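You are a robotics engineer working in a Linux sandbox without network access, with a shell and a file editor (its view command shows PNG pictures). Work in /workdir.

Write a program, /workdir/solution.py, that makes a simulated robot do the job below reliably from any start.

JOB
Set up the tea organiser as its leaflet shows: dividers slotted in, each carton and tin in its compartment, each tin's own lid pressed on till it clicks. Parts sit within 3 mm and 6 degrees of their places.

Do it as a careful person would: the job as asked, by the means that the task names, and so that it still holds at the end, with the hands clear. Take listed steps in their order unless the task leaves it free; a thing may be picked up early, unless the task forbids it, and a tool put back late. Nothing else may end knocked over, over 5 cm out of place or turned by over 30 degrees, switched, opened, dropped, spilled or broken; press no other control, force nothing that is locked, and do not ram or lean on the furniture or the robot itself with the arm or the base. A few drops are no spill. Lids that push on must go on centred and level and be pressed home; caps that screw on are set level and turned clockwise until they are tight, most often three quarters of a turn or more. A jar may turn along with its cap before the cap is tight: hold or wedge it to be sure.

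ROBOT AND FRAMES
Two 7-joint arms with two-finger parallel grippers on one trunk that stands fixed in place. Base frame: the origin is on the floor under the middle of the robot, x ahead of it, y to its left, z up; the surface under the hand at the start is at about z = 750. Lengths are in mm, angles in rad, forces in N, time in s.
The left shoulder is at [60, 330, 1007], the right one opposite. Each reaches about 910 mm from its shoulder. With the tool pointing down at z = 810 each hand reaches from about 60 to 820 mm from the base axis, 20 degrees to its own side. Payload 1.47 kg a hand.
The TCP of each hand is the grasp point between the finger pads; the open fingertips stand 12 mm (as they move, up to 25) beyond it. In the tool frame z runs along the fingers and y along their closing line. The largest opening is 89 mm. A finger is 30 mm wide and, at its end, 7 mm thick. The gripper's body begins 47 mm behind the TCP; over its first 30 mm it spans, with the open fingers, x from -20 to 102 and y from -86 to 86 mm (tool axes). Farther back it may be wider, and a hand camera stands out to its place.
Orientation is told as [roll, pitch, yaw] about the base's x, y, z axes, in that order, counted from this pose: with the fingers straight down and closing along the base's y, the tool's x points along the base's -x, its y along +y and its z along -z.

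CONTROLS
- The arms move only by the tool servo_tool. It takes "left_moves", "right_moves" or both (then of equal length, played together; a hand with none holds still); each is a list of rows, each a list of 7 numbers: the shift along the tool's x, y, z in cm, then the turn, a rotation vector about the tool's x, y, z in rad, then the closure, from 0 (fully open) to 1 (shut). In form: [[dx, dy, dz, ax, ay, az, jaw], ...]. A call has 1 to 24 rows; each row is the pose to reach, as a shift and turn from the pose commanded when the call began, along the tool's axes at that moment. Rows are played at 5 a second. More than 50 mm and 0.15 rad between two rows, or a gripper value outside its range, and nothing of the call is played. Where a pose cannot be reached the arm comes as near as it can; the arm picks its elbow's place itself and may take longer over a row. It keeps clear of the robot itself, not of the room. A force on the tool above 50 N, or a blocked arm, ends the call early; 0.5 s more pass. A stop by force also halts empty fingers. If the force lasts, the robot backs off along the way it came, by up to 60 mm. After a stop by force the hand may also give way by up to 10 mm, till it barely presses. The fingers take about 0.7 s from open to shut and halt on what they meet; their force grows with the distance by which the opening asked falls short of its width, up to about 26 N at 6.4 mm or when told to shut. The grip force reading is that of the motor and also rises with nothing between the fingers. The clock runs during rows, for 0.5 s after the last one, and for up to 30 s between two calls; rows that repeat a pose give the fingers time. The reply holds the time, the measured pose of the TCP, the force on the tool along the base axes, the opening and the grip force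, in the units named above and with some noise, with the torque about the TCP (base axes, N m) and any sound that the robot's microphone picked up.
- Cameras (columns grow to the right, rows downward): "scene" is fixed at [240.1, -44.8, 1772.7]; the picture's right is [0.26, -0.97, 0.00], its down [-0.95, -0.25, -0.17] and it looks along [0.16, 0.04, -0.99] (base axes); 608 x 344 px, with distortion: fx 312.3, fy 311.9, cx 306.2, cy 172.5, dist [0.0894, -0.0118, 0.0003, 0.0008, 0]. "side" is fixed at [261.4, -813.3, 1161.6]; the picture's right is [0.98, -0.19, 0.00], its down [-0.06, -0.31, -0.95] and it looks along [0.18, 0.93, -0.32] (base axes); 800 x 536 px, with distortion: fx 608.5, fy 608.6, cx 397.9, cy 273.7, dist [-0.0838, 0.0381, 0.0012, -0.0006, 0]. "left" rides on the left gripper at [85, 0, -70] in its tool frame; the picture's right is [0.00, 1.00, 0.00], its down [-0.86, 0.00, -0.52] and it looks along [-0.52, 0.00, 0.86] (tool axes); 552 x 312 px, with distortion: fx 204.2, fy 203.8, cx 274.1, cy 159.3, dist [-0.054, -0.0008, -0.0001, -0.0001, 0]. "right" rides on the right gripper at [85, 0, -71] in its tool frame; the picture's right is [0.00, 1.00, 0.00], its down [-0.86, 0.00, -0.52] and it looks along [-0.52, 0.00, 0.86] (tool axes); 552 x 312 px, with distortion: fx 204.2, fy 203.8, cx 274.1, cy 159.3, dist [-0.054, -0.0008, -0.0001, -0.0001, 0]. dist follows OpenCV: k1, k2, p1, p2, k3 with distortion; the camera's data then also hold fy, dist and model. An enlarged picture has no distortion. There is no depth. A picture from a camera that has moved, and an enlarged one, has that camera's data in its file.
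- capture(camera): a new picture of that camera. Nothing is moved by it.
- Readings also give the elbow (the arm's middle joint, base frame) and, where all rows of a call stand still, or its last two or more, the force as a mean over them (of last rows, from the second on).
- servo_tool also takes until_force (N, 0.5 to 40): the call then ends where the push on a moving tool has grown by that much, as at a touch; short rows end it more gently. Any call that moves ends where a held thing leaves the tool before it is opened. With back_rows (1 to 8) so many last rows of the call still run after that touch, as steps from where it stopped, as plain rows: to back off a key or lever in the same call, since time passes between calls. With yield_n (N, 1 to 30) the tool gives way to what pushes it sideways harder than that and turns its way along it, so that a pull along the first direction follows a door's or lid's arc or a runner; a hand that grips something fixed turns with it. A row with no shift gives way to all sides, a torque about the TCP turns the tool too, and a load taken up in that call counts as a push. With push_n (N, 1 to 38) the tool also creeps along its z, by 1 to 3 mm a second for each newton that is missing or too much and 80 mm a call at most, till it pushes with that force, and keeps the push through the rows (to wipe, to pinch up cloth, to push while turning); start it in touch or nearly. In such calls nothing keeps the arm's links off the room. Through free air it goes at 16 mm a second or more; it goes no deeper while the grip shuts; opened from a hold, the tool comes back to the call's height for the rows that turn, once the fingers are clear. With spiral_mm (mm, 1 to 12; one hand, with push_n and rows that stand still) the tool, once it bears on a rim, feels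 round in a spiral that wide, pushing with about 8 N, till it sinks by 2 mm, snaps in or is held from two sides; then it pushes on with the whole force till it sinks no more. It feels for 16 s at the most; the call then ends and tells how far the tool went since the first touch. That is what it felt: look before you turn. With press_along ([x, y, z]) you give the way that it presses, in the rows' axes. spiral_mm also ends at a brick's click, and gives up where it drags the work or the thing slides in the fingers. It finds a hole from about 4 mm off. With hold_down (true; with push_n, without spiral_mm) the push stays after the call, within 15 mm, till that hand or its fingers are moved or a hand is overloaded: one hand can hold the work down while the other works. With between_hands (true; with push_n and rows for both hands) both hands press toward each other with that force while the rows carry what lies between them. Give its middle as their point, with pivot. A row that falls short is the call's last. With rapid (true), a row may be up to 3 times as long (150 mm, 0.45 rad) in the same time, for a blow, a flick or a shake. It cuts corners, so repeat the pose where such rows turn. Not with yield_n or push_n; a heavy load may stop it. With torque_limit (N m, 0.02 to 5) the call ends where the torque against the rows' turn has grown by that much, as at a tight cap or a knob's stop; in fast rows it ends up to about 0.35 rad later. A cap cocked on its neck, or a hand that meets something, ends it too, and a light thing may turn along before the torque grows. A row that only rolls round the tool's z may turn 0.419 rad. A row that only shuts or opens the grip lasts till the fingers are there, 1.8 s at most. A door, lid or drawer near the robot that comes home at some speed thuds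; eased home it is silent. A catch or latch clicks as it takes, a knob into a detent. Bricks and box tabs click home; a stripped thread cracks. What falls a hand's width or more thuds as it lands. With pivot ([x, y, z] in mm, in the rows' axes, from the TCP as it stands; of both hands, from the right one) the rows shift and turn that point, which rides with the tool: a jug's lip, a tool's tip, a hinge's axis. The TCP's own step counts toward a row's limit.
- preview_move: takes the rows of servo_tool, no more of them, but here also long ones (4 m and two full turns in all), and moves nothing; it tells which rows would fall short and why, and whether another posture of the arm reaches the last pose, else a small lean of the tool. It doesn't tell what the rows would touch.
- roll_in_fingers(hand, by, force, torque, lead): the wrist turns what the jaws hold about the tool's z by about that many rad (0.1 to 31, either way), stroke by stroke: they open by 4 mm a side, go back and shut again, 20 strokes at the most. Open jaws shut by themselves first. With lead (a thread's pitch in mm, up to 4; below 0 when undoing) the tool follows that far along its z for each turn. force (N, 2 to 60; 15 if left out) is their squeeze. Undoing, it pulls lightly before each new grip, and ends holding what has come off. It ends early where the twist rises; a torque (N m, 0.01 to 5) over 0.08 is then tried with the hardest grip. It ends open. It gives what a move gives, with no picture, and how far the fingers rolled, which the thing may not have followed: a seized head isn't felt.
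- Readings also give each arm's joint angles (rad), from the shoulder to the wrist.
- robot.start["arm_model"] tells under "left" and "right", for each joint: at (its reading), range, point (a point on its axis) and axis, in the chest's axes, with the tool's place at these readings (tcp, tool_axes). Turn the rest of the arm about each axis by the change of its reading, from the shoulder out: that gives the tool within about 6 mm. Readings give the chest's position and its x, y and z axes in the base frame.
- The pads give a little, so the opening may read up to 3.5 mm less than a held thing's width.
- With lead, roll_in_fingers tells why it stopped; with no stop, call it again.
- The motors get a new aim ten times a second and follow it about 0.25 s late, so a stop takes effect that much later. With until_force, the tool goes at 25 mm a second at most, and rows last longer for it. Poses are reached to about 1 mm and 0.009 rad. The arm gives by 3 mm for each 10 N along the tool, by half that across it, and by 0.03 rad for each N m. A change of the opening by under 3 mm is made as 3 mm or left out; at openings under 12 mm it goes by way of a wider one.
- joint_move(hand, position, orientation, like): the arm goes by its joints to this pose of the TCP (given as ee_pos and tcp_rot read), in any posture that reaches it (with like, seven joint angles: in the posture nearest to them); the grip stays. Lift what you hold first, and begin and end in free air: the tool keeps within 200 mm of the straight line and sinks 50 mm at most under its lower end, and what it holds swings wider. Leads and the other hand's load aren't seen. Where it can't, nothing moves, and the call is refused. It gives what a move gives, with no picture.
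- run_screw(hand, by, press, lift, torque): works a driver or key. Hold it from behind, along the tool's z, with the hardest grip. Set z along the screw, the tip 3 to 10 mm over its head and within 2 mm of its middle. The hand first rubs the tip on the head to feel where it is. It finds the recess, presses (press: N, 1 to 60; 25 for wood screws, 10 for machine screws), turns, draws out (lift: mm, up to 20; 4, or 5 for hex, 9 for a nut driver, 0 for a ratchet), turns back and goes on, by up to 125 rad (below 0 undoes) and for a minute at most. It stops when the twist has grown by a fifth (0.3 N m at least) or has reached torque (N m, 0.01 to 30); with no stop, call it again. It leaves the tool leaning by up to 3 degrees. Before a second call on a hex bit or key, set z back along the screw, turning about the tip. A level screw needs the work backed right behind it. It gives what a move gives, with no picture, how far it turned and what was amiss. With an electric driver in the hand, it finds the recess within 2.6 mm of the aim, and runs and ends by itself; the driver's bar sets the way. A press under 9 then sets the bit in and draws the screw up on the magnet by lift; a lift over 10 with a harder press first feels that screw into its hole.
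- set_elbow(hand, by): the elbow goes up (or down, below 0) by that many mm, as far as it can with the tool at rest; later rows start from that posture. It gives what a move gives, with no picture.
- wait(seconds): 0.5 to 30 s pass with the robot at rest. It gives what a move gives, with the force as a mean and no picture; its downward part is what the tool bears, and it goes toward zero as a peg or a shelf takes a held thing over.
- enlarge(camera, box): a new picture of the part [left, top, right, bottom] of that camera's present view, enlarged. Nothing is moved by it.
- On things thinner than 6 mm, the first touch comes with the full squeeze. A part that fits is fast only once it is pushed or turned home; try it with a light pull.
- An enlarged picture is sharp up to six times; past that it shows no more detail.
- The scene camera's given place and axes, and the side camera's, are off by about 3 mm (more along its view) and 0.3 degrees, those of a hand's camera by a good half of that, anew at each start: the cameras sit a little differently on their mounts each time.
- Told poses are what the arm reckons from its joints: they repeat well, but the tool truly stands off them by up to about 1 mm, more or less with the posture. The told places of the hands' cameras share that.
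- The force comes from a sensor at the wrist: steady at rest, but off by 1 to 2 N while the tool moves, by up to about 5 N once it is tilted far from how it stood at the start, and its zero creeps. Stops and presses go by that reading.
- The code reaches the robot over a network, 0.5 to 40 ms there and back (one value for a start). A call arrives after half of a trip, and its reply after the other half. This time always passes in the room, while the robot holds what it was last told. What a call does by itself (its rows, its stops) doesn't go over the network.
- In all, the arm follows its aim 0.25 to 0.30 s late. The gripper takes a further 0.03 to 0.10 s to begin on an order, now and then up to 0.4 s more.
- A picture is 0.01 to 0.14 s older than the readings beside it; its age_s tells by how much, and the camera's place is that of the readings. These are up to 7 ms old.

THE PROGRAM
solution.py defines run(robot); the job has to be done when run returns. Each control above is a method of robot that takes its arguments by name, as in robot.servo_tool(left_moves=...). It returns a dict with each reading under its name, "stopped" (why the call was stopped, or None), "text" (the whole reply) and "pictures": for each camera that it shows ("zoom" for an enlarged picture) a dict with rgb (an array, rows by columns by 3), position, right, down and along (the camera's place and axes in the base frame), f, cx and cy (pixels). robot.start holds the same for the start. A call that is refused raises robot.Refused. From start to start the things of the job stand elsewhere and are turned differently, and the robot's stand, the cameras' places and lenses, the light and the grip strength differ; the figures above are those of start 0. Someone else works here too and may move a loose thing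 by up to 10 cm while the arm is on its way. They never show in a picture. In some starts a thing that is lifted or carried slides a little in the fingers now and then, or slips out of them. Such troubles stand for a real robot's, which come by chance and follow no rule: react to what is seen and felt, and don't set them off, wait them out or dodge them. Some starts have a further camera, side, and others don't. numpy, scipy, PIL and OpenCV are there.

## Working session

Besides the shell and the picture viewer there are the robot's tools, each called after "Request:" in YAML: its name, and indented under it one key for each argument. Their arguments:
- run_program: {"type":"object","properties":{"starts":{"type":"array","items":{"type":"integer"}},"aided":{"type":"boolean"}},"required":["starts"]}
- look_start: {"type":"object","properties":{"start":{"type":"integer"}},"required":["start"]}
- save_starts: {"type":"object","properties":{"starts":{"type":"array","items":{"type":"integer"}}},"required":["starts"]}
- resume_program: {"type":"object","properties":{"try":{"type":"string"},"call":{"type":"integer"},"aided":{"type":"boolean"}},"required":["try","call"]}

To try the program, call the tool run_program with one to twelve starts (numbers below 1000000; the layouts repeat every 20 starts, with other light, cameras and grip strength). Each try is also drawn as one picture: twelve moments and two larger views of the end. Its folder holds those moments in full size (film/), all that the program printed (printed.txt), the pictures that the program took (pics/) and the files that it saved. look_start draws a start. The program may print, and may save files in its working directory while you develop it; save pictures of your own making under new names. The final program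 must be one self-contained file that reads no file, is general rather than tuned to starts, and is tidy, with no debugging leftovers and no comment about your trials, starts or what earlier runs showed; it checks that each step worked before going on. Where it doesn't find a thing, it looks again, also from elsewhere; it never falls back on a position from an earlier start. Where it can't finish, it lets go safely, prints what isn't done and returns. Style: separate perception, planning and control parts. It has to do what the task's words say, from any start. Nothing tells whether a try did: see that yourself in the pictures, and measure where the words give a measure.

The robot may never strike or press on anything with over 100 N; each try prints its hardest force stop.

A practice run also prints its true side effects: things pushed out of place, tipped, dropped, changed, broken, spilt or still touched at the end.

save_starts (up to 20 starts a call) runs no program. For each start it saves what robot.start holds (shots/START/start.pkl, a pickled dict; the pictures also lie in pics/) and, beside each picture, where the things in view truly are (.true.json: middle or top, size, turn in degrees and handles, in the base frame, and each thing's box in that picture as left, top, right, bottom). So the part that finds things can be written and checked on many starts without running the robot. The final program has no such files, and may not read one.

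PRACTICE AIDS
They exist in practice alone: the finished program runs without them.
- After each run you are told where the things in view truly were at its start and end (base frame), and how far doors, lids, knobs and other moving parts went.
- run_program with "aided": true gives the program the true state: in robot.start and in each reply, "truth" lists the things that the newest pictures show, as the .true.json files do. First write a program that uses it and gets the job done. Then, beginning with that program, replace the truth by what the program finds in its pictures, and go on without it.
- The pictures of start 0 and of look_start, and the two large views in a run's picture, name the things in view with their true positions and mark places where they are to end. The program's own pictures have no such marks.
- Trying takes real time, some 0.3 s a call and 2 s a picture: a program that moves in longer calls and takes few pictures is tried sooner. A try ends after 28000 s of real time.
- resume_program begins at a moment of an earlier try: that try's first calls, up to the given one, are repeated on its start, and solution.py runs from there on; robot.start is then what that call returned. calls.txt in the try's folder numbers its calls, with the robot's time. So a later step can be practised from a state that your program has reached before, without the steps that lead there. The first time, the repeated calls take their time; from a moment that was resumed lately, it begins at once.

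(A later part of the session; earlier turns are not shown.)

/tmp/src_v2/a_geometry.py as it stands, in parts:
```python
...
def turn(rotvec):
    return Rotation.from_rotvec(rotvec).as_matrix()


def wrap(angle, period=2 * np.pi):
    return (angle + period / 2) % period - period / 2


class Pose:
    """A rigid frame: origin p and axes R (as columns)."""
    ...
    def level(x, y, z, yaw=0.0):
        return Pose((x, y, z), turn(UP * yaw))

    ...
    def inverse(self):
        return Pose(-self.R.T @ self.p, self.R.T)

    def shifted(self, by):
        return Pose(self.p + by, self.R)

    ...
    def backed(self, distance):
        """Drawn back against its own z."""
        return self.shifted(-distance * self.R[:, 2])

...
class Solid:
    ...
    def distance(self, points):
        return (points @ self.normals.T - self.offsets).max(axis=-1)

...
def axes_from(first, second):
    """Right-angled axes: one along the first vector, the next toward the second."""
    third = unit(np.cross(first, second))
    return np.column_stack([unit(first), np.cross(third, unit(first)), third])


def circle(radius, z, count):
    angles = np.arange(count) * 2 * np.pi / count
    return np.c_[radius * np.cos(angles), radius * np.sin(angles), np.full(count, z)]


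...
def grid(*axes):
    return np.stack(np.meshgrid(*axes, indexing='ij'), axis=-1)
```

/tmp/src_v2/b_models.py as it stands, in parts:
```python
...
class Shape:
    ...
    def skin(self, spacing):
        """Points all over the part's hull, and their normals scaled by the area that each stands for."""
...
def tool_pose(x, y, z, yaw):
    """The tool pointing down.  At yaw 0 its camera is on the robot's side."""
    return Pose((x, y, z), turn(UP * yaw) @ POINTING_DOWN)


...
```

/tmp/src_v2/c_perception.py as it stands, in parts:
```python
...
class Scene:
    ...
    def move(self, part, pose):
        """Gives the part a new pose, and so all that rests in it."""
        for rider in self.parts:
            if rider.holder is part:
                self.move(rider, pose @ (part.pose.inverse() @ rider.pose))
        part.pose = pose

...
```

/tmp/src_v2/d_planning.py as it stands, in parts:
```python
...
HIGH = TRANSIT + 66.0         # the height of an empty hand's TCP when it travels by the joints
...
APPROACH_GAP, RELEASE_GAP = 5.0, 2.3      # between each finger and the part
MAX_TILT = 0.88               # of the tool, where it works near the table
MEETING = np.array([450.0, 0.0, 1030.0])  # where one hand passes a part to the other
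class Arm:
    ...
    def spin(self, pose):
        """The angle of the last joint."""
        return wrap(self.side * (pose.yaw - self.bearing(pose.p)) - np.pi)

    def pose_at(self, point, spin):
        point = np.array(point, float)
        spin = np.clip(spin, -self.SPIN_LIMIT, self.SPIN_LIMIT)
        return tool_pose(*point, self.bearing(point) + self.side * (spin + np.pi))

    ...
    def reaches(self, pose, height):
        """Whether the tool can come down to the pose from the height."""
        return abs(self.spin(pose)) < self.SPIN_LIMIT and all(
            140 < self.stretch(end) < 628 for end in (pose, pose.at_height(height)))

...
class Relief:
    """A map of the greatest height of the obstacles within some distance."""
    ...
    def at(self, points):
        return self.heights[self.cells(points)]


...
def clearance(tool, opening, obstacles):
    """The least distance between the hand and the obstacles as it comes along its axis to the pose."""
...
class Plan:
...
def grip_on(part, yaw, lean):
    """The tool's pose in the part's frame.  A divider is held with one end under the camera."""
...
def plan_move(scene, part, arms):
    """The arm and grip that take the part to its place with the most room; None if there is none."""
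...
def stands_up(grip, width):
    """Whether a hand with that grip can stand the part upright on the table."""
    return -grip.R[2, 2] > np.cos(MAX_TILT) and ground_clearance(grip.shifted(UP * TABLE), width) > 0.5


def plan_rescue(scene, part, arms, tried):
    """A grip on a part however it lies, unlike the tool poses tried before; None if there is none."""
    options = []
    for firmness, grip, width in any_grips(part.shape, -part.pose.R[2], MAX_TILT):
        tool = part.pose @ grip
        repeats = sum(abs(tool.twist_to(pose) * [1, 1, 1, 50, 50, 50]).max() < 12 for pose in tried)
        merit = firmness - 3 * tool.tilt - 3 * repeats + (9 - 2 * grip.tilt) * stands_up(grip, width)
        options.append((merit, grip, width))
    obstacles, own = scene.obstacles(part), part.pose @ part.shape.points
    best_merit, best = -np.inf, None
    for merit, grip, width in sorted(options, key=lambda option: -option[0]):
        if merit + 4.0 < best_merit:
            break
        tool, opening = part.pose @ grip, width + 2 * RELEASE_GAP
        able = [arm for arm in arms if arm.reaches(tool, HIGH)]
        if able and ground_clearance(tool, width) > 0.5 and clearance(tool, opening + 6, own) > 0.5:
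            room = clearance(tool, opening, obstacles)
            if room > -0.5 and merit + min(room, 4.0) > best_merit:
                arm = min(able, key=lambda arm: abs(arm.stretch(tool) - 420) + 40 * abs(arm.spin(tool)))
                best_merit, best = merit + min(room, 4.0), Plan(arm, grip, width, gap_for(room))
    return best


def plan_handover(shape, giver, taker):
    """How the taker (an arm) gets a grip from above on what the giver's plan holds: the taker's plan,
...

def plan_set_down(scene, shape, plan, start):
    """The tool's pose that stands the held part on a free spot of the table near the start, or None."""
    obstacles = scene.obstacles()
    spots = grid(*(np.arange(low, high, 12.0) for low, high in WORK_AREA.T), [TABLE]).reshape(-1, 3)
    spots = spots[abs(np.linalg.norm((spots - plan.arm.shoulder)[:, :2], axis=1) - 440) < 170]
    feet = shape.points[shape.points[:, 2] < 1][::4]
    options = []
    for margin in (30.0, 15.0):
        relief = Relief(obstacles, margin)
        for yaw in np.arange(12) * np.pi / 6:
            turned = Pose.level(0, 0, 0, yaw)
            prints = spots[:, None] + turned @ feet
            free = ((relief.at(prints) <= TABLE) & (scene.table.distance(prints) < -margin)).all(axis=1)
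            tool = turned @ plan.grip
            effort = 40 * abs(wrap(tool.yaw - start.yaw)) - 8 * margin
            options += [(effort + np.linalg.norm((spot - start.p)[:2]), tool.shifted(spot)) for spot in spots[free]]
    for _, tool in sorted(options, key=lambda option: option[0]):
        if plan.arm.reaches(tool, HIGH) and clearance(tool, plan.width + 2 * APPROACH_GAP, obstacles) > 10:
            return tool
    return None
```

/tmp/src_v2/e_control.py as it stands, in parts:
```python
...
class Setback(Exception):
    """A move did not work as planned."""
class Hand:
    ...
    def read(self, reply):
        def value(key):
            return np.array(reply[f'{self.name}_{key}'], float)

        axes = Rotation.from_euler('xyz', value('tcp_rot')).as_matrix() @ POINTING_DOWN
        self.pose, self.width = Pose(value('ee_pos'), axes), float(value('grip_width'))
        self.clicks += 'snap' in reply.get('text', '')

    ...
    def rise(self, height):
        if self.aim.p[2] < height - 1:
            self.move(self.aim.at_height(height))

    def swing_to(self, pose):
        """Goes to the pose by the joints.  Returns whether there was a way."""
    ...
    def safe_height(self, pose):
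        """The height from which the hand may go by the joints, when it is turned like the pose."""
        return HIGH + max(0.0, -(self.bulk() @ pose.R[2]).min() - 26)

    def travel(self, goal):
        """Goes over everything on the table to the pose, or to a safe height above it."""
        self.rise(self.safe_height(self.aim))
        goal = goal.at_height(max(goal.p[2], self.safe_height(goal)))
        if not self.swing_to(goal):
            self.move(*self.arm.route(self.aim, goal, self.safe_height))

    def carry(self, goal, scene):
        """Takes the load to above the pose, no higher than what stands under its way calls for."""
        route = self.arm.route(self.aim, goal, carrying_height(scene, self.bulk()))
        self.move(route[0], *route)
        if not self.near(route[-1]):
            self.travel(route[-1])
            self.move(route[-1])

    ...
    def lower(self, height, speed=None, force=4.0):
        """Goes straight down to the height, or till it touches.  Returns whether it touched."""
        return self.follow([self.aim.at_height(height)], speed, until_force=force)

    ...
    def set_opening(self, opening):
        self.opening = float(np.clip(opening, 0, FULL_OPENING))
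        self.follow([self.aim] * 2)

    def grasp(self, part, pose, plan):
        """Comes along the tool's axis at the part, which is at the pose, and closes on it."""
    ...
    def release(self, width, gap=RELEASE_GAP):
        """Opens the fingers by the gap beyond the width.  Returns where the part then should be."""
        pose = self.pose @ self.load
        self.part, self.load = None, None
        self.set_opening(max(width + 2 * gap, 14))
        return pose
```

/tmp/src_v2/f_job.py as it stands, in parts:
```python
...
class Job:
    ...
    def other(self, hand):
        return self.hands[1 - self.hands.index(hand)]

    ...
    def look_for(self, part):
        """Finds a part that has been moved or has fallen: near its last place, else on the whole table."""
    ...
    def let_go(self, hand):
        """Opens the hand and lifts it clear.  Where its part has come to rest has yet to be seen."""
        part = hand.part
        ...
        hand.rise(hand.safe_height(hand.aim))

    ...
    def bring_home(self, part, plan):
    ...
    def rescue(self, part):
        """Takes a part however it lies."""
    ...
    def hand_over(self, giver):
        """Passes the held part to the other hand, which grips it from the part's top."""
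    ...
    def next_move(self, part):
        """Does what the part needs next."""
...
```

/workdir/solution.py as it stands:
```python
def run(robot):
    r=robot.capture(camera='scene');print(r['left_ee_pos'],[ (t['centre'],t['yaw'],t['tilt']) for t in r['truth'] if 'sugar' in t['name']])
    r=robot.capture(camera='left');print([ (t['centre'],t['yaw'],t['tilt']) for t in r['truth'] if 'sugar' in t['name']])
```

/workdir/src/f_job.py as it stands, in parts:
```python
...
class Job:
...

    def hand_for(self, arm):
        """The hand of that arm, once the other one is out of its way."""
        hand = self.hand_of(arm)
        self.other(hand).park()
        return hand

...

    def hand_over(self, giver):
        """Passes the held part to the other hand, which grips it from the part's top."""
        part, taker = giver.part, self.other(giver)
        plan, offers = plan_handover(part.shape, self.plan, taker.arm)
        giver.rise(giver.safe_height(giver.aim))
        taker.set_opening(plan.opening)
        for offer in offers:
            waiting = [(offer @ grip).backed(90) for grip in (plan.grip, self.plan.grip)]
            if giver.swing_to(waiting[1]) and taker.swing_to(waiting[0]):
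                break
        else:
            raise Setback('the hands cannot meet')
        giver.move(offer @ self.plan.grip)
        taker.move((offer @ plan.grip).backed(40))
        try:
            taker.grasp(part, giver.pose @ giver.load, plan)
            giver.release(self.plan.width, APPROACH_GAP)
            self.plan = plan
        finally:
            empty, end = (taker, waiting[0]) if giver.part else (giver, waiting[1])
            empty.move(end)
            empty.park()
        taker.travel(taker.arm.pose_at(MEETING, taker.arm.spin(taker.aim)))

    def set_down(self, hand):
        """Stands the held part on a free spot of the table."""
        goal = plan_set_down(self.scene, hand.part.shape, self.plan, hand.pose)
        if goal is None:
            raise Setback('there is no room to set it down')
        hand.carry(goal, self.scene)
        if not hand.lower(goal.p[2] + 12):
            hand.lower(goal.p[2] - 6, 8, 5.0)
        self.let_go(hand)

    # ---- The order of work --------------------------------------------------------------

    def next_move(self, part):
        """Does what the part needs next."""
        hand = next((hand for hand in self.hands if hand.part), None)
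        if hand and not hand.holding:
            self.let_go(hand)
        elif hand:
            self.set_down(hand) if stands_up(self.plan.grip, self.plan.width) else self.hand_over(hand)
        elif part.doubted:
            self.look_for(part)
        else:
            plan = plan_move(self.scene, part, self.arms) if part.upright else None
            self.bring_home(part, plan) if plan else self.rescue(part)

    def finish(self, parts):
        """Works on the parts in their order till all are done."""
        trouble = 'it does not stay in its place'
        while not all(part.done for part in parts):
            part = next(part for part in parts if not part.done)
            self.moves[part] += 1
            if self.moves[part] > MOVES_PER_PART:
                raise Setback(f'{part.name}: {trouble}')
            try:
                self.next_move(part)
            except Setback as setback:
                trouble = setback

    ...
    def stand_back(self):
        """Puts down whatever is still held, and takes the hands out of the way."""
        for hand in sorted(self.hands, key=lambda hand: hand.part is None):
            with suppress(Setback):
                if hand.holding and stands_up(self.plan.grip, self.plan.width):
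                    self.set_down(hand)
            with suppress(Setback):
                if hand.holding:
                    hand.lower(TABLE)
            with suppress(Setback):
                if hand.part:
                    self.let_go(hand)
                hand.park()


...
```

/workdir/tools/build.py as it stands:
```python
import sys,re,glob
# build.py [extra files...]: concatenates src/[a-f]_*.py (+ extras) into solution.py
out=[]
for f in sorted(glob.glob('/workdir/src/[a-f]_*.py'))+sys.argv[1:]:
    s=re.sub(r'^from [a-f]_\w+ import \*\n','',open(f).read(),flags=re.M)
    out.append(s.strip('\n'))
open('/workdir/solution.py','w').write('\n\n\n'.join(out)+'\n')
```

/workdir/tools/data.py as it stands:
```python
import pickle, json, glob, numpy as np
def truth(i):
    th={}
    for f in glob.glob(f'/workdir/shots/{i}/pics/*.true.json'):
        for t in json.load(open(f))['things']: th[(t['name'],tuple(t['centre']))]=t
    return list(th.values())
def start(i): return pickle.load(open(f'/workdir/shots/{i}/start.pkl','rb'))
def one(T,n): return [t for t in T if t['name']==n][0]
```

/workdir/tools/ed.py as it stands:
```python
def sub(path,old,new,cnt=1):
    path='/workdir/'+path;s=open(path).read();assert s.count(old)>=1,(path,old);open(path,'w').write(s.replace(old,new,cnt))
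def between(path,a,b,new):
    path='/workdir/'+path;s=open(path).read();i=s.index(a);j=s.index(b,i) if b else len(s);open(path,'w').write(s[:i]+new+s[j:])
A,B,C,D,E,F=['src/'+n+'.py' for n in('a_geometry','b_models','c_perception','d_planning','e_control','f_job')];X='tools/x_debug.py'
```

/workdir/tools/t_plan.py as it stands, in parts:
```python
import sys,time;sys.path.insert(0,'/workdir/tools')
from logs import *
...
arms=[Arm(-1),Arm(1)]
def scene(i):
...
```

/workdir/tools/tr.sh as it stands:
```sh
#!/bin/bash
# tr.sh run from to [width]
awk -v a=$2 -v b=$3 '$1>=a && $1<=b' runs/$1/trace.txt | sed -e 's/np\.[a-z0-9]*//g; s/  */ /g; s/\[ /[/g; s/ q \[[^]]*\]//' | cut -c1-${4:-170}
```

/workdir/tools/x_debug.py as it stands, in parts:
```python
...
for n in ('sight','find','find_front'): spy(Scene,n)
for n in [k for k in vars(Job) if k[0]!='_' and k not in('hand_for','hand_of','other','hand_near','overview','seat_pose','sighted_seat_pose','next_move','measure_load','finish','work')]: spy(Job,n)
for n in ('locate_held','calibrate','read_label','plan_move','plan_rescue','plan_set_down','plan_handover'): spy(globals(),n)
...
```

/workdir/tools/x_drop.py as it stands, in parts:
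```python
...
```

```bash
cd /workdir/tools && cat > /tmp/e1.py <<'E'
import sys;sys.path.insert(0,'/workdir/tools')
from ed import *
between(D,'def plan_set_down',None,'''def stance(shape, plan):
    """How the plan's grip can put a part on the table: upright if it can, else lying as low as it can."""
    if stands_up(plan.grip, plan.width):
        return Pose(UP * TABLE)
    _, closing, approach = plan.grip.R.T
    ups = [up for up in (-UP, *circle(1, 0, 4 if shape.symmetry else 24)) if -approach @ up > np.cos(MAX_TILT)]
    up = min(ups or [-approach], key=lambda up: np.ptp(shape.points @ up) + approach @ up)
    axes = axes_from(UP, np.eye(3)[1]) @ axes_from(up, closing).T
    return Pose(UP * (TABLE - (shape.points @ up).min()) - (axes @ shape.middle) * (1, 1, 0), axes)


def plan_set_down(scene, part, plan, start):
    """The tool's pose that puts the held part on a free spot of the table near the start, or None.
    A carton that has to lie is laid so that a slanted grip can get at its top."""
    rest, obstacles = stance(part.shape, plan), scene.obstacles()
    grips = [rest @ plan.grip]
    if part.kind == 'carton' and abs(rest.R[2, 2]) < 0.5:
        slanted = [rest @ grip_on(part, k * np.pi / 2, np.pi / 4) for k in range(4)]
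        grips.append(min(slanted, key=lambda tool: tool.R[2, 2]))
    spots = grid(*(np.arange(low, high, 12.0) for low, high in WORK_AREA.T), [0.0]).reshape(-1, 3)
    spots = spots[abs(np.linalg.norm((spots - plan.arm.shoulder)[:, :2], axis=1) - 440) < 170]
    outline = rest @ part.shape.skin(12.0)[0]
    options = []
    for margin in (30.0, 15.0):
        relief = Relief(obstacles, margin)
        for turned in (Pose.level(0, 0, 0, k * np.pi / 6) for k in range(12)):
            prints = spots[:, None] + turned @ outline
            free = (relief.at(prints) <= TABLE).all(axis=1)
            free[free] = (scene.table.distance(prints[free]) < -margin).all(axis=1)
            effort = 40 * abs(wrap((turned @ grips[0]).yaw - start.yaw)) - 8 * margin
            options += [(effort + np.linalg.norm((spot - start.p)[:2]), turned.shifted(spot)) for spot in spots[free]]
    for _, place in sorted(options, key=lambda option: option[0]):
        tools = [place @ grip for grip in grips]
        if all(plan.arm.reaches(tool, HIGH) for tool in tools) and all(
                clearance(tool, plan.width + 2 * APPROACH_GAP, obstacles) > 10 for tool in tools):
            return tools[0]
    return None
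''')
sub(D,'''        merit = firmness - 3 * tool.tilt - 3 * repeats + (9 - 2 * grip.tilt) * stands_up(grip, width)
        options.append((merit, grip, width))''','''        lays_down = part.kind == 'carton' and grip.R[2, 2] < 0.75
        gain = (9 - 2 * grip.tilt) * stands_up(grip, width) + 6 * lays_down - 3 * (width > 60)
        options.append((firmness + gain - 3 * tool.tilt - 3 * repeats, grip, width))''')
between(F,'    def hand_over','    # ---- The order of work','''    def hand_over(self, giver):
        """Passes the held part to the other hand, which grips it from the part's top."""
        part, taker = giver.part, self.other(giver)
        plan, offers = plan_handover(part.shape, self.plan, taker.arm)
        giver.rise(giver.safe_height(giver.aim))
        taker.set_opening(plan.opening)
        try:
            for offer in offers:
                waiting = {giver: (offer @ self.plan.grip).backed(90), taker: (offer @ plan.grip).backed(90)}
                if all(hand.swing_to(pose) for hand, pose in waiting.items()):
                    break
            else:
                raise Setback('the hands cannot meet')
            try:
                giver.move(offer @ self.plan.grip)
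                taker.move((offer @ plan.grip).backed(40))
                taker.grasp(part, giver.pose @ giver.load, plan)
                giver.release(self.plan.width, APPROACH_GAP)
                self.plan = plan
            finally:
                empty = taker if giver.part else giver
                empty.move(waiting[empty])
        finally:
            loaded = self.hand_for((giver if giver.part else taker).arm)
            loaded.travel(loaded.arm.pose_at(MEETING, loaded.arm.spin(loaded.aim)))

    def set_down(self, hand):
        """Puts the held part on a free spot of the table, upright if the grip allows."""
        goal = plan_set_down(self.scene, hand.part, self.plan, hand.pose)
        if goal is None:
            raise Setback('there is no room to set it down')
        hand.carry(goal, self.scene)
        if not hand.lower(goal.p[2] + 12):
            hand.lower(goal.p[2] - 6, 8, 5.0)
        self.let_go(hand)

    def put_aside(self, hand):
        """Sets the held part down, by way of the other hand if only that can stand it up.
        A carton would not bear the squeeze of two hands: it is laid down for a better grip."""
        if hand.part.kind != 'carton' and not stands_up(self.plan.grip, self.plan.width):
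            with suppress(Setback):
                self.hand_over(hand)
        if self.loaded_hand().holding:
            self.set_down(self.loaded_hand())

''')
between(F,'    def next_move','    def finish','''    def next_move(self, part):
        """Does what the part needs next."""
        hand = self.loaded_hand()
        if hand and not hand.holding:
            self.let_go(hand)
        elif hand:
            self.put_aside(hand)
        elif part.doubted:
            self.look_for(part)
        elif part.upright and (plan := plan_move(self.scene, part, self.arms)):
            self.bring_home(part, plan)
        else:
            self.rescue(part)

''')
sub(F,'''    def hand_for(self, arm):''','''    def loaded_hand(self):
        return next((hand for hand in self.hands if hand.part), None)

    def hand_for(self, arm):''')
sub(F,'''                if hand.holding and stands_up(self.plan.grip, self.plan.width):
                    self.set_down(hand)''','''                if hand.holding:
                    self.set_down(hand)''')
sub(X,"'hand_near','overview'","'hand_near','loaded_hand','overview'")
E
python3 /tmp/e1.py; python3 --version; cat > /tmp/t4.py <<'E'
import sys;sys.path.insert(0,'/workdir/tools')
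from t_plan import *
rng=np.random.default_rng(0)
cases=(('sweetener carton',(np.pi/2,0,0)),('stirrer carton',(np.pi/2,0,0)),('sugar carton',(np.pi/2,0,0)),('sugar carton',(np.pi,0,0)),('sweetener carton',(np.pi,0,0)),('red tin',(np.pi/2,0,0)),('red lid',(np.pi,0,0)),('long divider',(np.pi/2,0,0)))
for name,rot in cases:
  for i in (0,3,7,11):
    S=scene(i);p=[q for q in S.parts if q.name==name][0];xy=p.pose.p.copy();yaw=rng.uniform(0,6.28)
    if p.kind=='divider':
        p.pose=None;xy=(plan_set_down(S,p,Plan(arms[0],grip_on(p,0,0),5,5),tool_pose(*xy,0))@grip_on(p,0,0).inverse());yaw=xy.yaw;xy=xy.p
    R=turn(UP*yaw)@turn(rot);q=Pose(xy-R@p.shape.middle,R);p.pose=q.shifted(UP*(750-(q@p.shape.edges[:,:3])[:,2].min()))
    s='%s %d:'%(name,i)
    for k in range(4 if p.kind=='carton' else 1):
        t0=time.time();pl=plan_rescue(S,p,arms,[]);t1=time.time()
        if pl is None: s+=' NONE';break
        tool=p.pose@pl.grip;p.pose=None
        d=plan_set_down(S,p,pl,tool)
        if d is None: s+=' NOROOM';break
        p.pose=d@pl.grip.inverse()
        s+=' [%s w%.0f t%.0f->t%.0f up %.1f low %.1f mv %.0f %.1f+%.1fs]'%('RL'[pl.arm.side>0],pl.width,np.degrees(tool.tilt),np.degrees(d.tilt),p.pose.R[2,2],(p.pose@p.shape.points)[:,2].min()-750,np.linalg.norm((d.p-tool.p)[:2]),t1-t0,time.time()-t1)
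        if p.upright: break
    print(s)
E
cd /workdir; python3 /tmp/t4.py
```

```text
Python 3.13.15
sweetener carton 0: [R w52 t45->t45 up 1.0 low 0.0 mv 49 0.1+0.5s]
sweetener carton 3: [L w52 t45->t45 up 1.0 low 0.0 mv 31 0.1+0.3s]
sweetener carton 7: [R w52 t45->t45 up 1.0 low 0.0 mv 47 0.1+0.5s]
sweetener carton 11: [R w52 t45->t45 up 1.0 low 0.0 mv 62 0.2+0.6s]
stirrer carton 0: [L w52 t45->t45 up 1.0 low 0.0 mv 63 0.2+0.5s]
stirrer carton 3: [L w52 t45->t45 up 1.0 low 0.0 mv 21 0.1+0.5s]
stirrer carton 7: [L w52 t45->t45 up 1.0 low 0.0 mv 77 0.1+0.6s]
stirrer carton 11: [L w52 t0->t0 up 0.0 low 0.0 mv 291 0.2+1.2s] [R w52 t45->t45 up 1.0 low 0.0 mv 16 0.0+0.8s]
sugar carton 0: [L w52 t45->t45 up 1.0 low 0.0 mv 217 0.0+2.9s]
sugar carton 3: [R w52 t45->t45 up 1.0 low -0.0 mv 422 0.0+0.6s]
sugar carton 7: [L w52 t0->t0 up 0.0 low 0.0 mv 405 0.2+1.2s] [R w52 t45->t45 up 1.0 low 0.0 mv 25 0.0+0.5s]
sugar carton 11: [L w52 t45->t45 up 1.0 low 0.0 mv 192 0.1+1.1s]
sugar carton 0: [L w52 t45->t45 up 0.0 low 0.0 mv 209 0.1+1.8s] [R w52 t45->t45 up 1.0 low 0.0 mv 16 0.0+0.5s]
sugar carton 3: [R w52 t45->t45 up -0.0 low 0.0 mv 477 0.1+0.7s] [R w52 t45->t45 up 1.0 low 0.0 mv 25 0.0+0.4s]
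sugar carton 7: [L w52 t45->t45 up -0.0 low 0.0 mv 524 0.2+1.0s] [R w52 t45->t45 up 1.0 low 0.0 mv 60 0.0+0.5s]
sugar carton 11: [R w52 t45->t45 up -0.0 low 0.0 mv 172 0.1+0.6s] [R w52 t45->t45 up 1.0 low 0.0 mv 17 0.0+0.6s]
sweetener carton 0: [R w52 t45->t45 up 0.0 low 0.0 mv 60 0.1+0.5s] [R w52 t45->t45 up 1.0 low 0.0 mv 15 0.1+0.4s]
sweetener carton 3: [R w52 t45->t45 up 0.0 low 0.0 mv 7 0.1+0.5s] [R w52 t45->t45 up 1.0 low 0.0 mv 27 0.1+0.6s]
sweetener carton 7: [R w52 t45->t45 up 0.0 low 0.0 mv 39 0.1+0.4s] [R w52 t45->t45 up 1.0 low 0.0 mv 17 0.1+0.4s]
sweetener carton 11: [R w52 t45->t45 up 0.0 low 0.0 mv 111 0.1+0.6s] [L w52 t45->t45 up 1.0 low 0.0 mv 24 0.1+0.4s]
red tin 0: [R w52 t45->t45 up 1.0 low -0.0 mv 26 0.1+1.3s]
red tin 3: [R w52 t47->t45 up 1.0 low 0.0 mv 24 0.2+0.7s]
red tin 7: [L w52 t47->t45 up 1.0 low 0.0 mv 159 0.4+0.7s]
red tin 11: [R w52 t47->t45 up 1.0 low 0.0 mv 57 0.2+0.8s]
red lid 0: [L w55 t15->t15 up -1.0 low 0.0 mv 34 0.4+0.2s]
red lid 3: [R w55 t0->t0 up -1.0 low 0.0 mv 5 0.1+0.2s]
red lid 7: [L w55 t0->t0 up -1.0 low 0.0 mv 6 0.1+0.2s]
red lid 11: [L w55 t15->t15 up -1.0 low 0.0 mv 317 0.1+0.2s]
long divider 0: [R w36 t0->t0 up 0.0 low 0.0 mv 51 0.1+0.4s]
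long divider 3: [R w36 t0->t0 up 0.0 low 0.0 mv 216 0.1+0.3s]
long divider 7: [R w36 t0->t0 up 0.0 low 0.0 mv 56 0.1+0.4s]
long divider 11: [R w36 t0->t0 up 0.0 low 0.0 mv 24 0.1+0.4s]
```

```bash
cd /workdir && sed -i "s/DROP_KINDS={[^}]*}/DROP_KINDS={'divider':0,'carton':1,'tin':1,'lid':1}/" tools/x_drop.py && python3 tools/build.py tools/x_debug.py tools/x_drop.py && python3 -c "import ast;ast.parse(open('solution.py').read())"
```

```text
(no output)
```

Request:
run_program:
  starts: [0,1,2,4]
  aided: true

```text
start 0: the program ran to its end; ended at 735 s after 393 calls; force stops 0; side effects: none; picture: runs/026_start0/film.png
truly, at the start (base frame, mm): tea organiser middle [472.0, -23.0, 771.0], turned -98.0 degrees; long divider middle [348.0, -39.0, 772.0], turned -89.0 degrees; short divider middle [278.0, -40.0, 772.0], turned -89.0 degrees; short divider middle [313.0, -39.0, 772.0], turned -89.0 degrees; red tea tin middle [396.0, -194.0, 783.0], turned -86.0 degrees; green tea tin middle [315.0, -190.0, 783.0], turned -168.0 degrees; blue tea tin middle [541.0, -197.0, 783.0], turned -113.0 degrees; sugar carton middle [502.0, 164.0, 794.0], turned -9.0 degrees; stirrer carton middle [625.0, 188.0, 806.0], turned 51.0 degrees; sweetener carton middle [382.0, 199.0, 784.0], turned 140.0 degrees; red tin lid middle [647.0, 96.0, 755.0], turned 58.0 degrees; green tin lid middle [636.0, -85.0, 755.0], turned -6.0 degrees; blue tin lid middle [650.0, -4.0, 755.0], turned 99.0 degrees; large paper cup middle [343.0, 340.0, 796.0], turned -43.0 degrees; medium paper cup middle [503.0, 315.0, 789.0], turned -70.0 degrees; small paper cup middle [610.0, 290.0, 780.0], turned 98.0 degrees
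truly, at the end (base frame, mm): tea organiser middle [472.0, -22.0, 771.0], turned -98.0 degrees; long divider middle [472.0, -22.0, 774.0], turned -98.0 degrees; short divider middle [468.0, -55.0, 774.0], turned 172.0 degrees; short divider middle [477.0, 10.0, 774.0], turned -8.0 degrees; red tea tin middle [396.0, -194.0, 783.0], turned -86.0 degrees; green tea tin middle [352.0, 97.0, 783.0], turned -170.0 degrees; blue tea tin middle [541.0, -197.0, 783.0], turned -113.0 degrees; sugar carton middle [514.0, 37.0, 800.0], turned 82.0 degrees; stirrer carton middle [505.0, -28.0, 812.0], turned 172.0 degrees; sweetener carton middle [496.0, -92.0, 790.0], turned 82.0 degrees; red tin lid middle [647.0, 96.0, 755.0], turned 58.0 degrees; green tin lid middle [636.0, -85.0, 755.0], turned -6.0 degrees; blue tin lid middle [650.0, -4.0, 755.0], turned 99.0 degrees; small paper cup middle [338.0, 460.0, 780.0], turned -43.0 degrees; divider stand middle [313.0, -39.0, 757.0], turned -89.0 degrees; large paper cup middle [343.0, 340.0, 796.0], turned -43.0 degrees
truly, parts that move: pizza box right front ear turns from 90 (shut) to 0 (open) degrees: -0 at the start, -0 to -0 on the way, -0 at the end
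tool(**{f'{self.name}_moves': rows}, **options)
  File "solution.py", line 2049, in g
    try: r=getattr(s.r,n)(**k)
           ~~~~~~~~~~~~~~^^^^^
           ~~~~~~~~~~~~^^
Refused: row 1 steps farther than a row can; nothing moved

151 t242 MOVE FAILED sweetener carton it slipped out of the fingers
187 t298 MOVE FAILED sugar carton it slipped out of the fingers
246 t410 MOVE FAILED stirrer carton it slipped out of the fingers
334 t606 MOVE FAILED green tin it slipped out of the fingers
382 t714 MOVE FAILED green tin the fingers did not close on it
calls 391 setbacks 5 real 410

start 1: the program ran to its end; ended at 881 s after 482 calls; force stops 0; side effects: none; picture: runs/026_start1/film.png
truly, at the start (base frame, mm): tea organiser middle [541.0, -5.0, 771.0], turned -91.0 degrees; long divider middle [421.0, -1.0, 772.0], turned -95.0 degrees; short divider middle [351.0, 5.0, 772.0], turned -95.0 degrees; short divider middle [386.0, 2.0, 772.0], turned -95.0 degrees; red tea tin middle [464.0, -177.0, 783.0], turned -50.0 degrees; green tea tin middle [375.0, -176.0, 783.0], turned 131.0 degrees; blue tea tin middle [567.0, -198.0, 783.0], turned -113.0 degrees; sugar carton middle [521.0, 168.0, 794.0], turned 111.0 degrees; stirrer carton middle [714.0, 187.0, 806.0], turned 94.0 degrees; sweetener carton middle [427.0, 225.0, 784.0], turned -127.0 degrees; red tin lid middle [694.0, -50.0, 755.0], turned -104.0 degrees; green tin lid middle [666.0, -161.0, 755.0], turned -109.0 degrees; blue tin lid middle [685.0, 46.0, 755.0], turned -8.0 degrees; large paper cup middle [393.0, 340.0, 796.0], turned -43.0 degrees; medium paper cup middle [553.0, 315.0, 789.0], turned -70.0 degrees; medium paper cup middle [513.0, 410.0, 789.0], turned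 -43.0 degrees
truly, at the end (base frame, mm): tea organiser middle [541.0, -5.0, 771.0], turned -91.0 degrees; long divider middle [541.0, -6.0, 774.0], turned -91.0 degrees; short divider middle [541.0, -38.0, 774.0], turned 179.0 degrees; short divider middle [542.0, 27.0, 774.0], turned 179.0 degrees; red tea tin middle [464.0, -177.0, 783.0], turned -50.0 degrees; green tea tin middle [445.0, -123.0, 783.0], turned 159.0 degrees; blue tea tin middle [567.0, -198.0, 783.0], turned -113.0 degrees; sugar carton middle [575.0, 58.0, 800.0], turned 89.0 degrees; stirrer carton middle [573.0, -5.0, 812.0], turned 89.0 degrees; sweetener carton middle [574.0, -72.0, 790.0], turned 179.0 degrees; red tin lid middle [694.0, -50.0, 755.0], turned -104.0 degrees; green tin lid middle [666.0, -161.0, 755.0], turned -109.0 degrees; blue tin lid middle [685.0, 46.0, 755.0], turned -8.0 degrees; divider stand middle [386.0, 2.0, 757.0], turned -95.0 degrees; pizza square middle [645.0, -434.0, 769.0], turned -93.0 degrees; pizza box right front ear middle [618.0, -591.0, 751.0], turned to -0.0 degrees (shut 90.0, open 0.0)
truly, parts that move: pizza box right front ear turns from 90 (shut) to 0 (open) degrees: -0 at the start, -0 to -0 on the way, -0 at the end
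tool(**{f'{self.name}_moves': rows}, **options)
  File "solution.py", line 2049, in g
    try: r=getattr(s.r,n)(**k)
           ~~~~~~~~~~~~~~^^^^^
           ~~~~~~~~~~~~^^
Refused: row 1 steps farther than a row can; nothing moved

149 t240 MOVE FAILED sweetener carton it slipped out of the fingers
202 t0 MOVE FAILED sweetener carton it is not where it was seen
244 t428 MOVE FAILED sugar carton it slipped out of the fingers
282 t481 MOVE FAILED stirrer carton it slipped out of the fingers
353 t619 MOVE FAILED green tin it slipped out of the fingers
370 t657 MOVE FAILED green tin the fingers did not close on it
385 t688 MOVE FAILED green tin the fingers did not close on it
401 t723 MOVE FAILED green tin the fingers did not close on it
calls 478 setbacks 11 real 472

start 2: the program ran to its end; ended at 1536 s after 776 calls; force stops 0; side effects: none; picture: runs/026_start2/film.png
truly, at the start (base frame, mm): tea organiser middle [526.0, 31.0, 771.0], turned -96.0 degrees; long divider middle [410.0, 5.0, 772.0], turned -92.0 degrees; short divider middle [340.0, 7.0, 772.0], turned -92.0 degrees; short divider middle [375.0, 6.0, 772.0], turned -92.0 degrees; red tea tin middle [480.0, -159.0, 783.0], turned 94.0 degrees; green tea tin middle [369.0, -147.0, 783.0], turned -56.0 degrees; blue tea tin middle [638.0, -185.0, 783.0], turned -25.0 degrees; sugar carton middle [702.0, 191.0, 794.0], turned -129.0 degrees; stirrer carton middle [622.0, 204.0, 806.0], turned 85.0 degrees; sweetener carton middle [390.0, 187.0, 784.0], turned 144.0 degrees; red tin lid middle [694.0, -41.0, 755.0], turned -60.0 degrees; green tin lid middle [410.0, -247.0, 755.0], turned -6.0 degrees; blue tin lid middle [679.0, 80.0, 755.0], turned -143.0 degrees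; large paper cup middle [393.0, 340.0, 796.0], turned -43.0 degrees; medium paper cup middle [513.0, 410.0, 789.0], turned -43.0 degrees; divider stand middle [375.0, 6.0, 757.0], turned -92.0 degrees
truly, at the end (base frame, mm): tea organiser middle [527.0, 32.0, 771.0], turned -96.0 degrees; long divider middle [527.0, 32.0, 774.0], turned -96.0 degrees; short divider middle [523.0, -1.0, 774.0], turned -7.0 degrees; short divider middle [531.0, 64.0, 774.0], turned -6.0 degrees; red tea tin middle [501.0, 100.0, 789.0], turned -95.0 degrees; green tea tin middle [495.0, 35.0, 789.0], turned -97.0 degrees; blue tea tin middle [487.0, -30.0, 789.0], turned -96.0 degrees; sugar carton middle [566.0, 93.0, 800.0], turned -6.0 degrees; stirrer carton middle [559.0, 28.0, 812.0], turned -7.0 degrees; sweetener carton middle [552.0, -36.0, 790.0], turned 84.0 degrees; red tin lid middle [501.0, 100.0, 819.0], turned -46.0 degrees; green tin lid middle [495.0, 35.0, 819.0], turned 52.0 degrees; blue tin lid middle [487.0, -30.0, 819.0], turned -31.0 degrees; small paper cup middle [388.0, 460.0, 780.0], turned -43.0 degrees; large paper cup middle [393.0, 340.0, 796.0], turned -43.0 degrees; large paper cup middle [393.0, 595.0, 783.0], turned 47.0 degrees
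truly, parts that move: pizza box right front ear turns from 90 (shut) to 0 (open) degrees: -0 at the start, -0 to -0 on the way, -0 at the end
142 t226 MOVE FAILED sweetener carton it slipped out of the fingers
201 t339 MOVE FAILED sugar carton it slipped out of the fingers
276 t507 MOVE FAILED stirrer carton it slipped out of the fingers
363 t700 MOVE FAILED green tin it slipped out of the fingers
380 t734 MOVE FAILED green tin the fingers did not close on it
444 t857 MOVE FAILED red tin it slipped out of the fingers
490 t939 MOVE FAILED blue tin it slipped out of the fingers
571 t1112 MOVE FAILED green lid it slipped out of the fingers
calls 776 setbacks 12 real 801

start 4: the program ran to its end; ended at 983 s after 526 calls; force stops 0; side effects: none; picture: runs/026_start4/film.png
truly, at the start (base frame, mm): tea organiser middle [503.0, -50.0, 771.0], turned -90.0 degrees; long divider middle [367.0, -78.0, 772.0], turned -97.0 degrees; short divider middle [298.0, -69.0, 772.0], turned -97.0 degrees; short divider middle [332.0, -74.0, 772.0], turned -97.0 degrees; red tea tin middle [443.0, -235.0, 783.0], turned -85.0 degrees; green tea tin middle [367.0, -257.0, 783.0], turned 167.0 degrees; blue tea tin middle [558.0, -206.0, 783.0], turned -10.0 degrees; sugar carton middle [334.0, 86.0, 794.0], turned -142.0 degrees; stirrer carton middle [529.0, 141.0, 806.0], turned 87.0 degrees; sweetener carton middle [325.0, 179.0, 784.0], turned -127.0 degrees; red tin lid middle [609.0, 122.0, 755.0], turned 167.0 degrees; green tin lid middle [597.0, -296.0, 755.0], turned -38.0 degrees; blue tin lid middle [431.0, 149.0, 755.0], turned -167.0 degrees; divider stand middle [332.0, -74.0, 757.0], turned -97.0 degrees; large paper cup middle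 [343.0, 290.0, 796.0], turned -43.0 degrees; medium paper cup middle [503.0, 265.0, 789.0], turned -70.0 degrees
truly, at the end (base frame, mm): tea organiser middle [503.0, -50.0, 771.0], turned -90.0 degrees; long divider middle [503.0, -50.0, 774.0], turned -90.0 degrees; short divider middle [503.0, -82.0, 774.0], turned -180.0 degrees; short divider middle [504.0, -17.0, 774.0], turned 180.0 degrees; red tea tin middle [450.0, -236.0, 783.0], turned -80.0 degrees; green tea tin middle [394.0, -218.0, 783.0], turned 163.0 degrees; blue tea tin middle [558.0, -206.0, 783.0], turned -10.0 degrees; sugar carton middle [535.0, 16.0, 800.0], turned -180.0 degrees; stirrer carton middle [535.0, -49.0, 812.0], turned -90.0 degrees; sweetener carton middle [536.0, -115.0, 790.0], turned -180.0 degrees; red tin lid middle [609.0, 123.0, 755.0], turned 168.0 degrees; green tin lid middle [597.0, -296.0, 755.0], turned -38.0 degrees; blue tin lid middle [431.0, 149.0, 755.0], turned -167.0 degrees; small paper cup middle [338.0, 410.0, 780.0], turned -43.0 degrees; large paper cup middle [343.0, 545.0, 783.0], turned 47.0 degrees; large paper cup middle [339.0, 293.0, 796.0], turned -43.0 degrees
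Stopped (green tin: the fingers did not close on it). Not done: green tin, red tin, blue tin, green lid, red lid, blue lid.
153 t245 MOVE FAILED sweetener carton it slipped out of the fingers
191 t309 MOVE FAILED sugar carton it slipped out of the fingers
205 t0 MOVE FAILED sugar carton it is not where it was seen
218 t0 MOVE FAILED sugar carton it is not where it was seen
253 t412 MOVE FAILED stirrer carton it slipped out of the fingers
343 t608 MOVE FAILED green tin it slipped out of the fingers
359 t641 MOVE FAILED green tin the fingers did not close on it
377 t686 MOVE FAILED green tin the fingers did not close on it
calls 524 setbacks 16 real 518
```

```bash
cd /workdir; tools/tr.sh 026_start0 340 392 165 | grep -vE "misfit|look_around|look_for| j [rl] 0" | tail -42
```

```text
350 t640 rescue green tinNone -> None
350 t640 plan_handover -> plan R w52 gap 10.0 grip(0.0 0.0 72.8|-90.0 t180.0) dir[0. -0. -1.] 
351 t644 s l 12 [315.3, -103.2, 961.5] [-0.106, 0.113, -1.478] w 52.0 F [0.7, 0.5, -1.5] [-0.09, 0.12, -0.01] 
352 t645 s r 2 [339.9, -469.9, 1060.3] [0.0, 0.001, 0.578] w 72.0 F [0.0, 0.1, 0.3] [-0.03, 0.01, 0.0] 
355 t653 s l 7 [450.1, 6.0, 1036.2] [0.003, -0.782, -1.571] w 52.0 F [0.9, 1.9, -1.2] [-0.23, 0.06, -0.11] 
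356 t654 s r 3 [449.8, -56.0, 1086.7] [-0.785, 0.004, -3.14] w 72.0 F [0.4, 0.3, 0.7] [-0.12, 0.05, 0.07] 
357 t655 s r 3 [450.4, -57.2, 1085.5] [-0.785, 0.004, -3.142] w 72.0 F [0.3, 0.3, 0.9] [-0.14, 0.05, 0.05] 
358 t657 s r 1 {'until_force': 4.0} [450.0, -29.5, 1057.5] [-0.785, 0.004, -3.142] w 72.0 F [0.3, 0.3, 1.0] [-0.16, 0.04, 0.04] 
359 t659 s r 2 [450.4, -27.8, 1061.1] [-0.792, 0.005, -3.138] w 52.8 F [-1.3, 1.0, 7.5] [-0.14, 0.06, 0.1] 
360 t661 s l 2 [450.5, 4.9, 1033.5] [-0.002, -0.777, -1.569] w 62.4 F [0.8, 1.9, -0.4] [-0.22, 0.06, -0.08] 
361 t663 s l 4 [449.8, 70.0, 1100.0] [0.002, -0.786, -1.571] w 62.4 F [0.7, 1.9, -0.5] [-0.23, 0.06, -0.09] 
363 t668 hand_over left -> None
363 t668 plan_set_down green tinNone -> (350.0 100.0 822.8|180.0 t180.0)
364 t673 s r 20 [349.9, 99.9, 885.5] [0.002, -0.002, -3.14] w 52.8 F [0.1, 0.1, 0.3] [-0.03, 0.03, 0.0] 
365 t675 s r 4 {'until_force': 4.0} [349.8, 100.2, 834.7] [0.002, -0.002, -3.14] w 52.8 F [0.0, 0.2, 0.6] [-0.05, 0.01, 0.01] 
366 t677 s r 12 {'until_force': 5.0} [350.4, 100.3, 830.5] [0.002, 0.0, -3.14] w 52.8 F [0.5, 0.2, 0.8] [0.0, 0.02, 0.0] stopped in row 6 (right hand): the force on 
367 t678 s r 2 [350.4, 100.2, 830.5] [0.002, 0.0, -3.141] w 56.4 F [0.1, -0.1, 0.3] [-0.02, 0.03, 0.01] 
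368 t680 s r 4 [349.3, 99.4, 949.3] [0.002, 0.0, -3.14] w 56.4 F [0.1, 0.3, 0.1] [-0.06, 0.04, 0.01] 
368 t680 let_go right -> None
368 t680 set_down right -> None
368 t680 put_aside left -> None
369 t681 s r 2 [349.7, 99.5, 949.3] [0.002, 0.0, -3.14] w 88.8 F [0.1, 0.2, 0.3] [-0.05, 0.02, 0.0] 
375 t0 sight organiser(472.8 -22.0 750.0|-97.8 t0.0) -> True
375 t0 REFIND green tin(220.8 28.4 775.9|91.0 t86.3) True in None 4s err [-134.6 -35.9 -5. ] true [352.0, 97.0, 783.0] -170.0 180
375 t0 plan_rescue green tin(220.8 28.4 775.9|91.0 t86.3) -> plan R w52 gap 5.0 grip(-7.1 -12.4 47.3|60.0 t135.0) dir[0.35 0.61 -0.71]
377 t702 s r 2 [217.6, 104.1, 949.1] [0.145, 0.714, 1.775] w 62.0 F [-0.2, 0.3, 0.0] [-0.04, -0.01, 0.0] 
378 t707 s r 3 {'until_force': 4.0} [217.7, 104.3, 826.4] [0.145, 0.714, 1.775] w 62.0 F [-0.1, 0.2, 0.3] [0.0, 0.0, 0.0] 
379 t710 s r 2 {'until_force': 4.0} [217.7, 74.6, 793.5] [0.145, 0.714, 1.775] w 62.0 F [-0.1, 0.1, 0.1] [-0.01, 0.0, 0.0] 
380 t711 s r 2 [217.7, 74.6, 793.6] [0.145, 0.714, 1.775] w 0.0 F [-0.1, 0.1, 0.0] [-0.02, 0.01, -0.01] 
381 t712 s r 2 [217.7, 74.6, 793.6] [0.145, 0.714, 1.775] w 62.4 F [-0.2, 0.1, 0.2] [0.0, -0.01, 0.01] 
382 t714 s r 3 [217.9, 104.2, 826.5] [0.145, 0.715, 1.775] w 62.4 F [-0.2, 0.0, 0.0] [-0.02, -0.01, 0.0] 
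382 t714 take right green tin(220.8 28.4 775.9|91.0 t86.3) SETBACK the fingers did not close on it
382 t714 rescue green tin(220.8 28.4 775.9|91.0 t86.3) SETBACK the fingers did not close on it
382 t714 MOVE FAILED green tin the fingers did not close on it
383 t715 s r 4 [217.6, 104.4, 949.9] [0.138, 0.716, 1.77] w 62.4 F [-0.1, 0.1, -0.1] [-0.02, 0.01, -0.01] 
384 t716 s r 2 [217.6, 104.3, 949.4] [0.14, 0.716, 1.771] w 88.8 F [-0.1, 0.1, 0.1] [-0.01, 0.0, 0.0] 
390 t0 sight organiser(473.3 -21.8 750.0|-97.7 t0.0) -> True
390 t0 REFIND green tin(162.8 125.5 776.0|-114.6 t88.7) True in None 4s err [-175.2 58.4 -6.2] true [352.0, 97.0, 783.0] -170.0 180
390 t0 plan_rescue green tin(162.8 125.5 776.0|-114.6 t88.7) -> plan R w52 gap 5.0 grip(14.0 -3.7 47.4|-15.0 t135.0) dir[-0.68 0.18 -0.71]
390 t0 SETBACK refused joint_move [195.6874422669487, 196.4437209351897, 952.7053100474878] it found no way there; nothing moved
391 t734 s r 24 [179.2, 110.6, 948.4] [0.003, -0.302, -0.653] w 88.8 F [0.0, 0.0, 0.0] [-0.01, 0.01, 0.0] OUT 
391 t734 SETBACK refused servo_tool None row 1 steps farther than a row can; nothing moved
```

```bash
cd /workdir && for r in 026_start1 026_start2 026_start4; do echo == $r; awk '$1>=340' runs/$r/trace.txt | grep -E "REFIND.*tin\(|plan_rescue.*tin\(|FAILED|hand_over|set_down " | sed -e 's/np\.[a-z0-9]*//g; s/  */ /g; s/green tin([^)]*) -> plan/plan/' | cut -c1-165 | head -16; done
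```

```text
== 026_start1
353 t619 MOVE FAILED green tin it slipped out of the fingers
362 t0 REFIND green tin(254.9 -120.4 810.6|-147.5 t129.8) True in None 4s err [-180.6 26.1 6.5] true [445.0, -123.0, 783.0] 159.0 0
362 t0 plan_rescue plan L w52 gap 5.0 grip(10.5 -10.5 24.4|-45.0 t60.0) dir[-0.61 0.61 0.5 ]
370 t657 MOVE FAILED green tin the fingers did not close on it
378 t0 REFIND green tin(218.1 -54.9 792.8|41.3 t107.1) True in None 5s err [-213.2 39.7 0.1] true [445.0, -123.0, 783.0] 159.0 0
378 t0 plan_rescue plan L w52 gap 5.0 grip(0.0 -11.0 30.1|-90.0 t75.0) dir[0. 0.97 0.26]
385 t688 MOVE FAILED green tin the fingers did not close on it
393 t0 REFIND green tin(237.4 -139.1 775.9|-120.6 t85.8) True in None 4s err [-220.9 14. -4.7] true [445.0, -123.0, 783.0] 159.0 0
393 t0 plan_rescue plan R w52 gap 5.0 grip(0.0 14.0 47.0|-90.0 t135.0) dir[ 0. -0.71 -0.71]
401 t723 MOVE FAILED green tin the fingers did not close on it
409 t0 REFIND green tin(239.8 -74.8 775.6|132.9 t80.6) True in None 4s err [-224.4 21.9 -2. ] true [445.0, -123.0, 783.0] 159.0 0
409 t0 plan_rescue plan L w52 gap 5.0 grip(0.0 -14.0 47.0|-90.0 t135.0) dir[ 0. 0.71 -0.71]
425 t764 MOVE FAILED green tin the left hand does not come to its aim
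434 t0 REFIND green tin(236.3 -80.7 775.6|-20.0 t80.6) True in None 4s err [-223.9 13.5 -2. ] true [445.0, -123.0, 783.0] 159.0 0
434 t0 plan_rescue plan L w52 gap 5.0 grip(0.0 14.0 47.0|-90.0 t135.0) dir[ 0. -0.71 -0.71]
450 t809 MOVE FAILED green tin the left hand does not come to its aim
== 026_start2
363 t700 MOVE FAILED green tin it slipped out of the fingers
372 t0 REFIND green tin(411.2 -61.5 765.5|91.2 t10.6) True in None 4s err [-3.1 3.7 -0. ] true [418.0, -70.0, 798.0] -67.0 0
372 t0 plan_rescue plan L w52 gap 5.0 grip(-0.0 0.0 56.8|-45.0 t180.0) dir[ 0. -0. -1.]
380 t734 MOVE FAILED green tin the fingers did not close on it
388 t0 REFIND green tin(413.2 -60.4 765.6|90.7 t8.4) True in None 4s err [-1. 3.2 0.3] true [416.0, -68.0, 798.0] -67.0 0
388 t0 plan_rescue plan R w52 gap 5.0 grip(-0.0 0.0 56.8|135.0 t180.0) dir[ 0. -0. -1.]
394 t765 plan_set_down green tinNone -> (386.0 -140.0 806.8|-135.0 t180.0)
399 t777 set_down right -> None
406 t0 REFIND green tin(385.4 -140.9 750.0|90.0 t0.0) True in None 4s err [0.4 0.1 0. ] true [385.0, -141.0, 783.0] -68.0 0
444 t857 MOVE FAILED red tin it slipped out of the fingers
453 t0 REFIND red tin(456.4 -108.1 750.0|140.0 t0.0) True in None 4s err [ 0.4 -0.1 0. ] true [456.0, -108.0, 783.0] 128.0 0
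490 t939 MOVE FAILED blue tin it slipped out of the fingers
499 t0 REFIND blue tin(648.8 -164.2 776.1|3.8 t90.1) True in None 3s err [-0.2 -1. 0. ] true [682.0, -161.0, 776.0] -87.0 90
499 t0 plan_rescue blue tin(648.8 -164.2 776.1|3.8 t90.1) -> plan R w52 gap 5.0 grip(-11.4 -3.0 29.8|-165.0 t75.0) dir[0.93 0.25 0.26]
517 t999 hand_over right -> None
517 t999 plan_set_down blue tinNone -> (446.0 -128.0 815.8|-15.0 t180.0)
== 026_start4
343 t608 MOVE FAILED green tin it slipped out of the fingers
352 t0 REFIND green tin(377.1 -386.4 785.8|-147.8 t100.0) True in None 4s err [ -8.9 -136.9 -3. ] true [394.0, -218.0, 783.0] 163.0 0
352 t0 plan_rescue plan R w52 gap 5.0 grip(3.0 -11.4 29.8|-75.0 t75.0) dir[-0.25 0.93 0.26]
359 t641 MOVE FAILED green tin the fingers did not close on it
367 t0 REFIND green tin(378.9 -388.9 774.4|104.9 t69.6) True in None 4s err [ -46. -168.9 2.9] true [394.0, -218.0, 783.0] 163.0 0
367 t0 plan_rescue plan L w52 gap 5.0 grip(3.7 -14.0 47.5|-75.0 t135.0) dir[-0.18 0.68 -0.71]
377 t686 MOVE FAILED green tin the fingers did not close on it
386 t0 REFIND green tin(358.3 -412.8 775.3|167.1 t76.7) True in None 4s err [ -66.9 -187.1 -0.1] true [394.0, -218.0, 783.0] 163.0 0
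386 t0 plan_rescue plan L w52 gap 5.0 grip(-14.0 -3.7 47.4|15.0 t135.0) dir[ 0.68 0.18 -0.71]
394 t724 MOVE FAILED green tin the fingers did not close on it
403 t0 REFIND green tin(319.3 -448.7 781.3|105.3 t95.3) True in None 4s err [ -83.5 -199. -4.8] true [394.0, -218.0, 783.0] 163.0 0
403 t0 plan_rescue plan L w52 gap 5.0 grip(-14.0 0.0 47.0|-0.0 t135.0) dir[ 0.71 -0. -0.71]
411 t759 MOVE FAILED green tin the fingers did not close on it
420 t0 REFIND green tin(180.8 -328.5 776.0|-80.4 t89.0) True in None 4s err [-207.5 -143. -6.5] true [394.0, -218.0, 783.0] 163.0 0
420 t0 plan_rescue plan R w52 gap 5.0 grip(-14.0 -3.7 47.4|15.0 t135.0) dir[ 0.68 0.18 -0.71]
427 t791 MOVE FAILED green tin the fingers did not close on it
```

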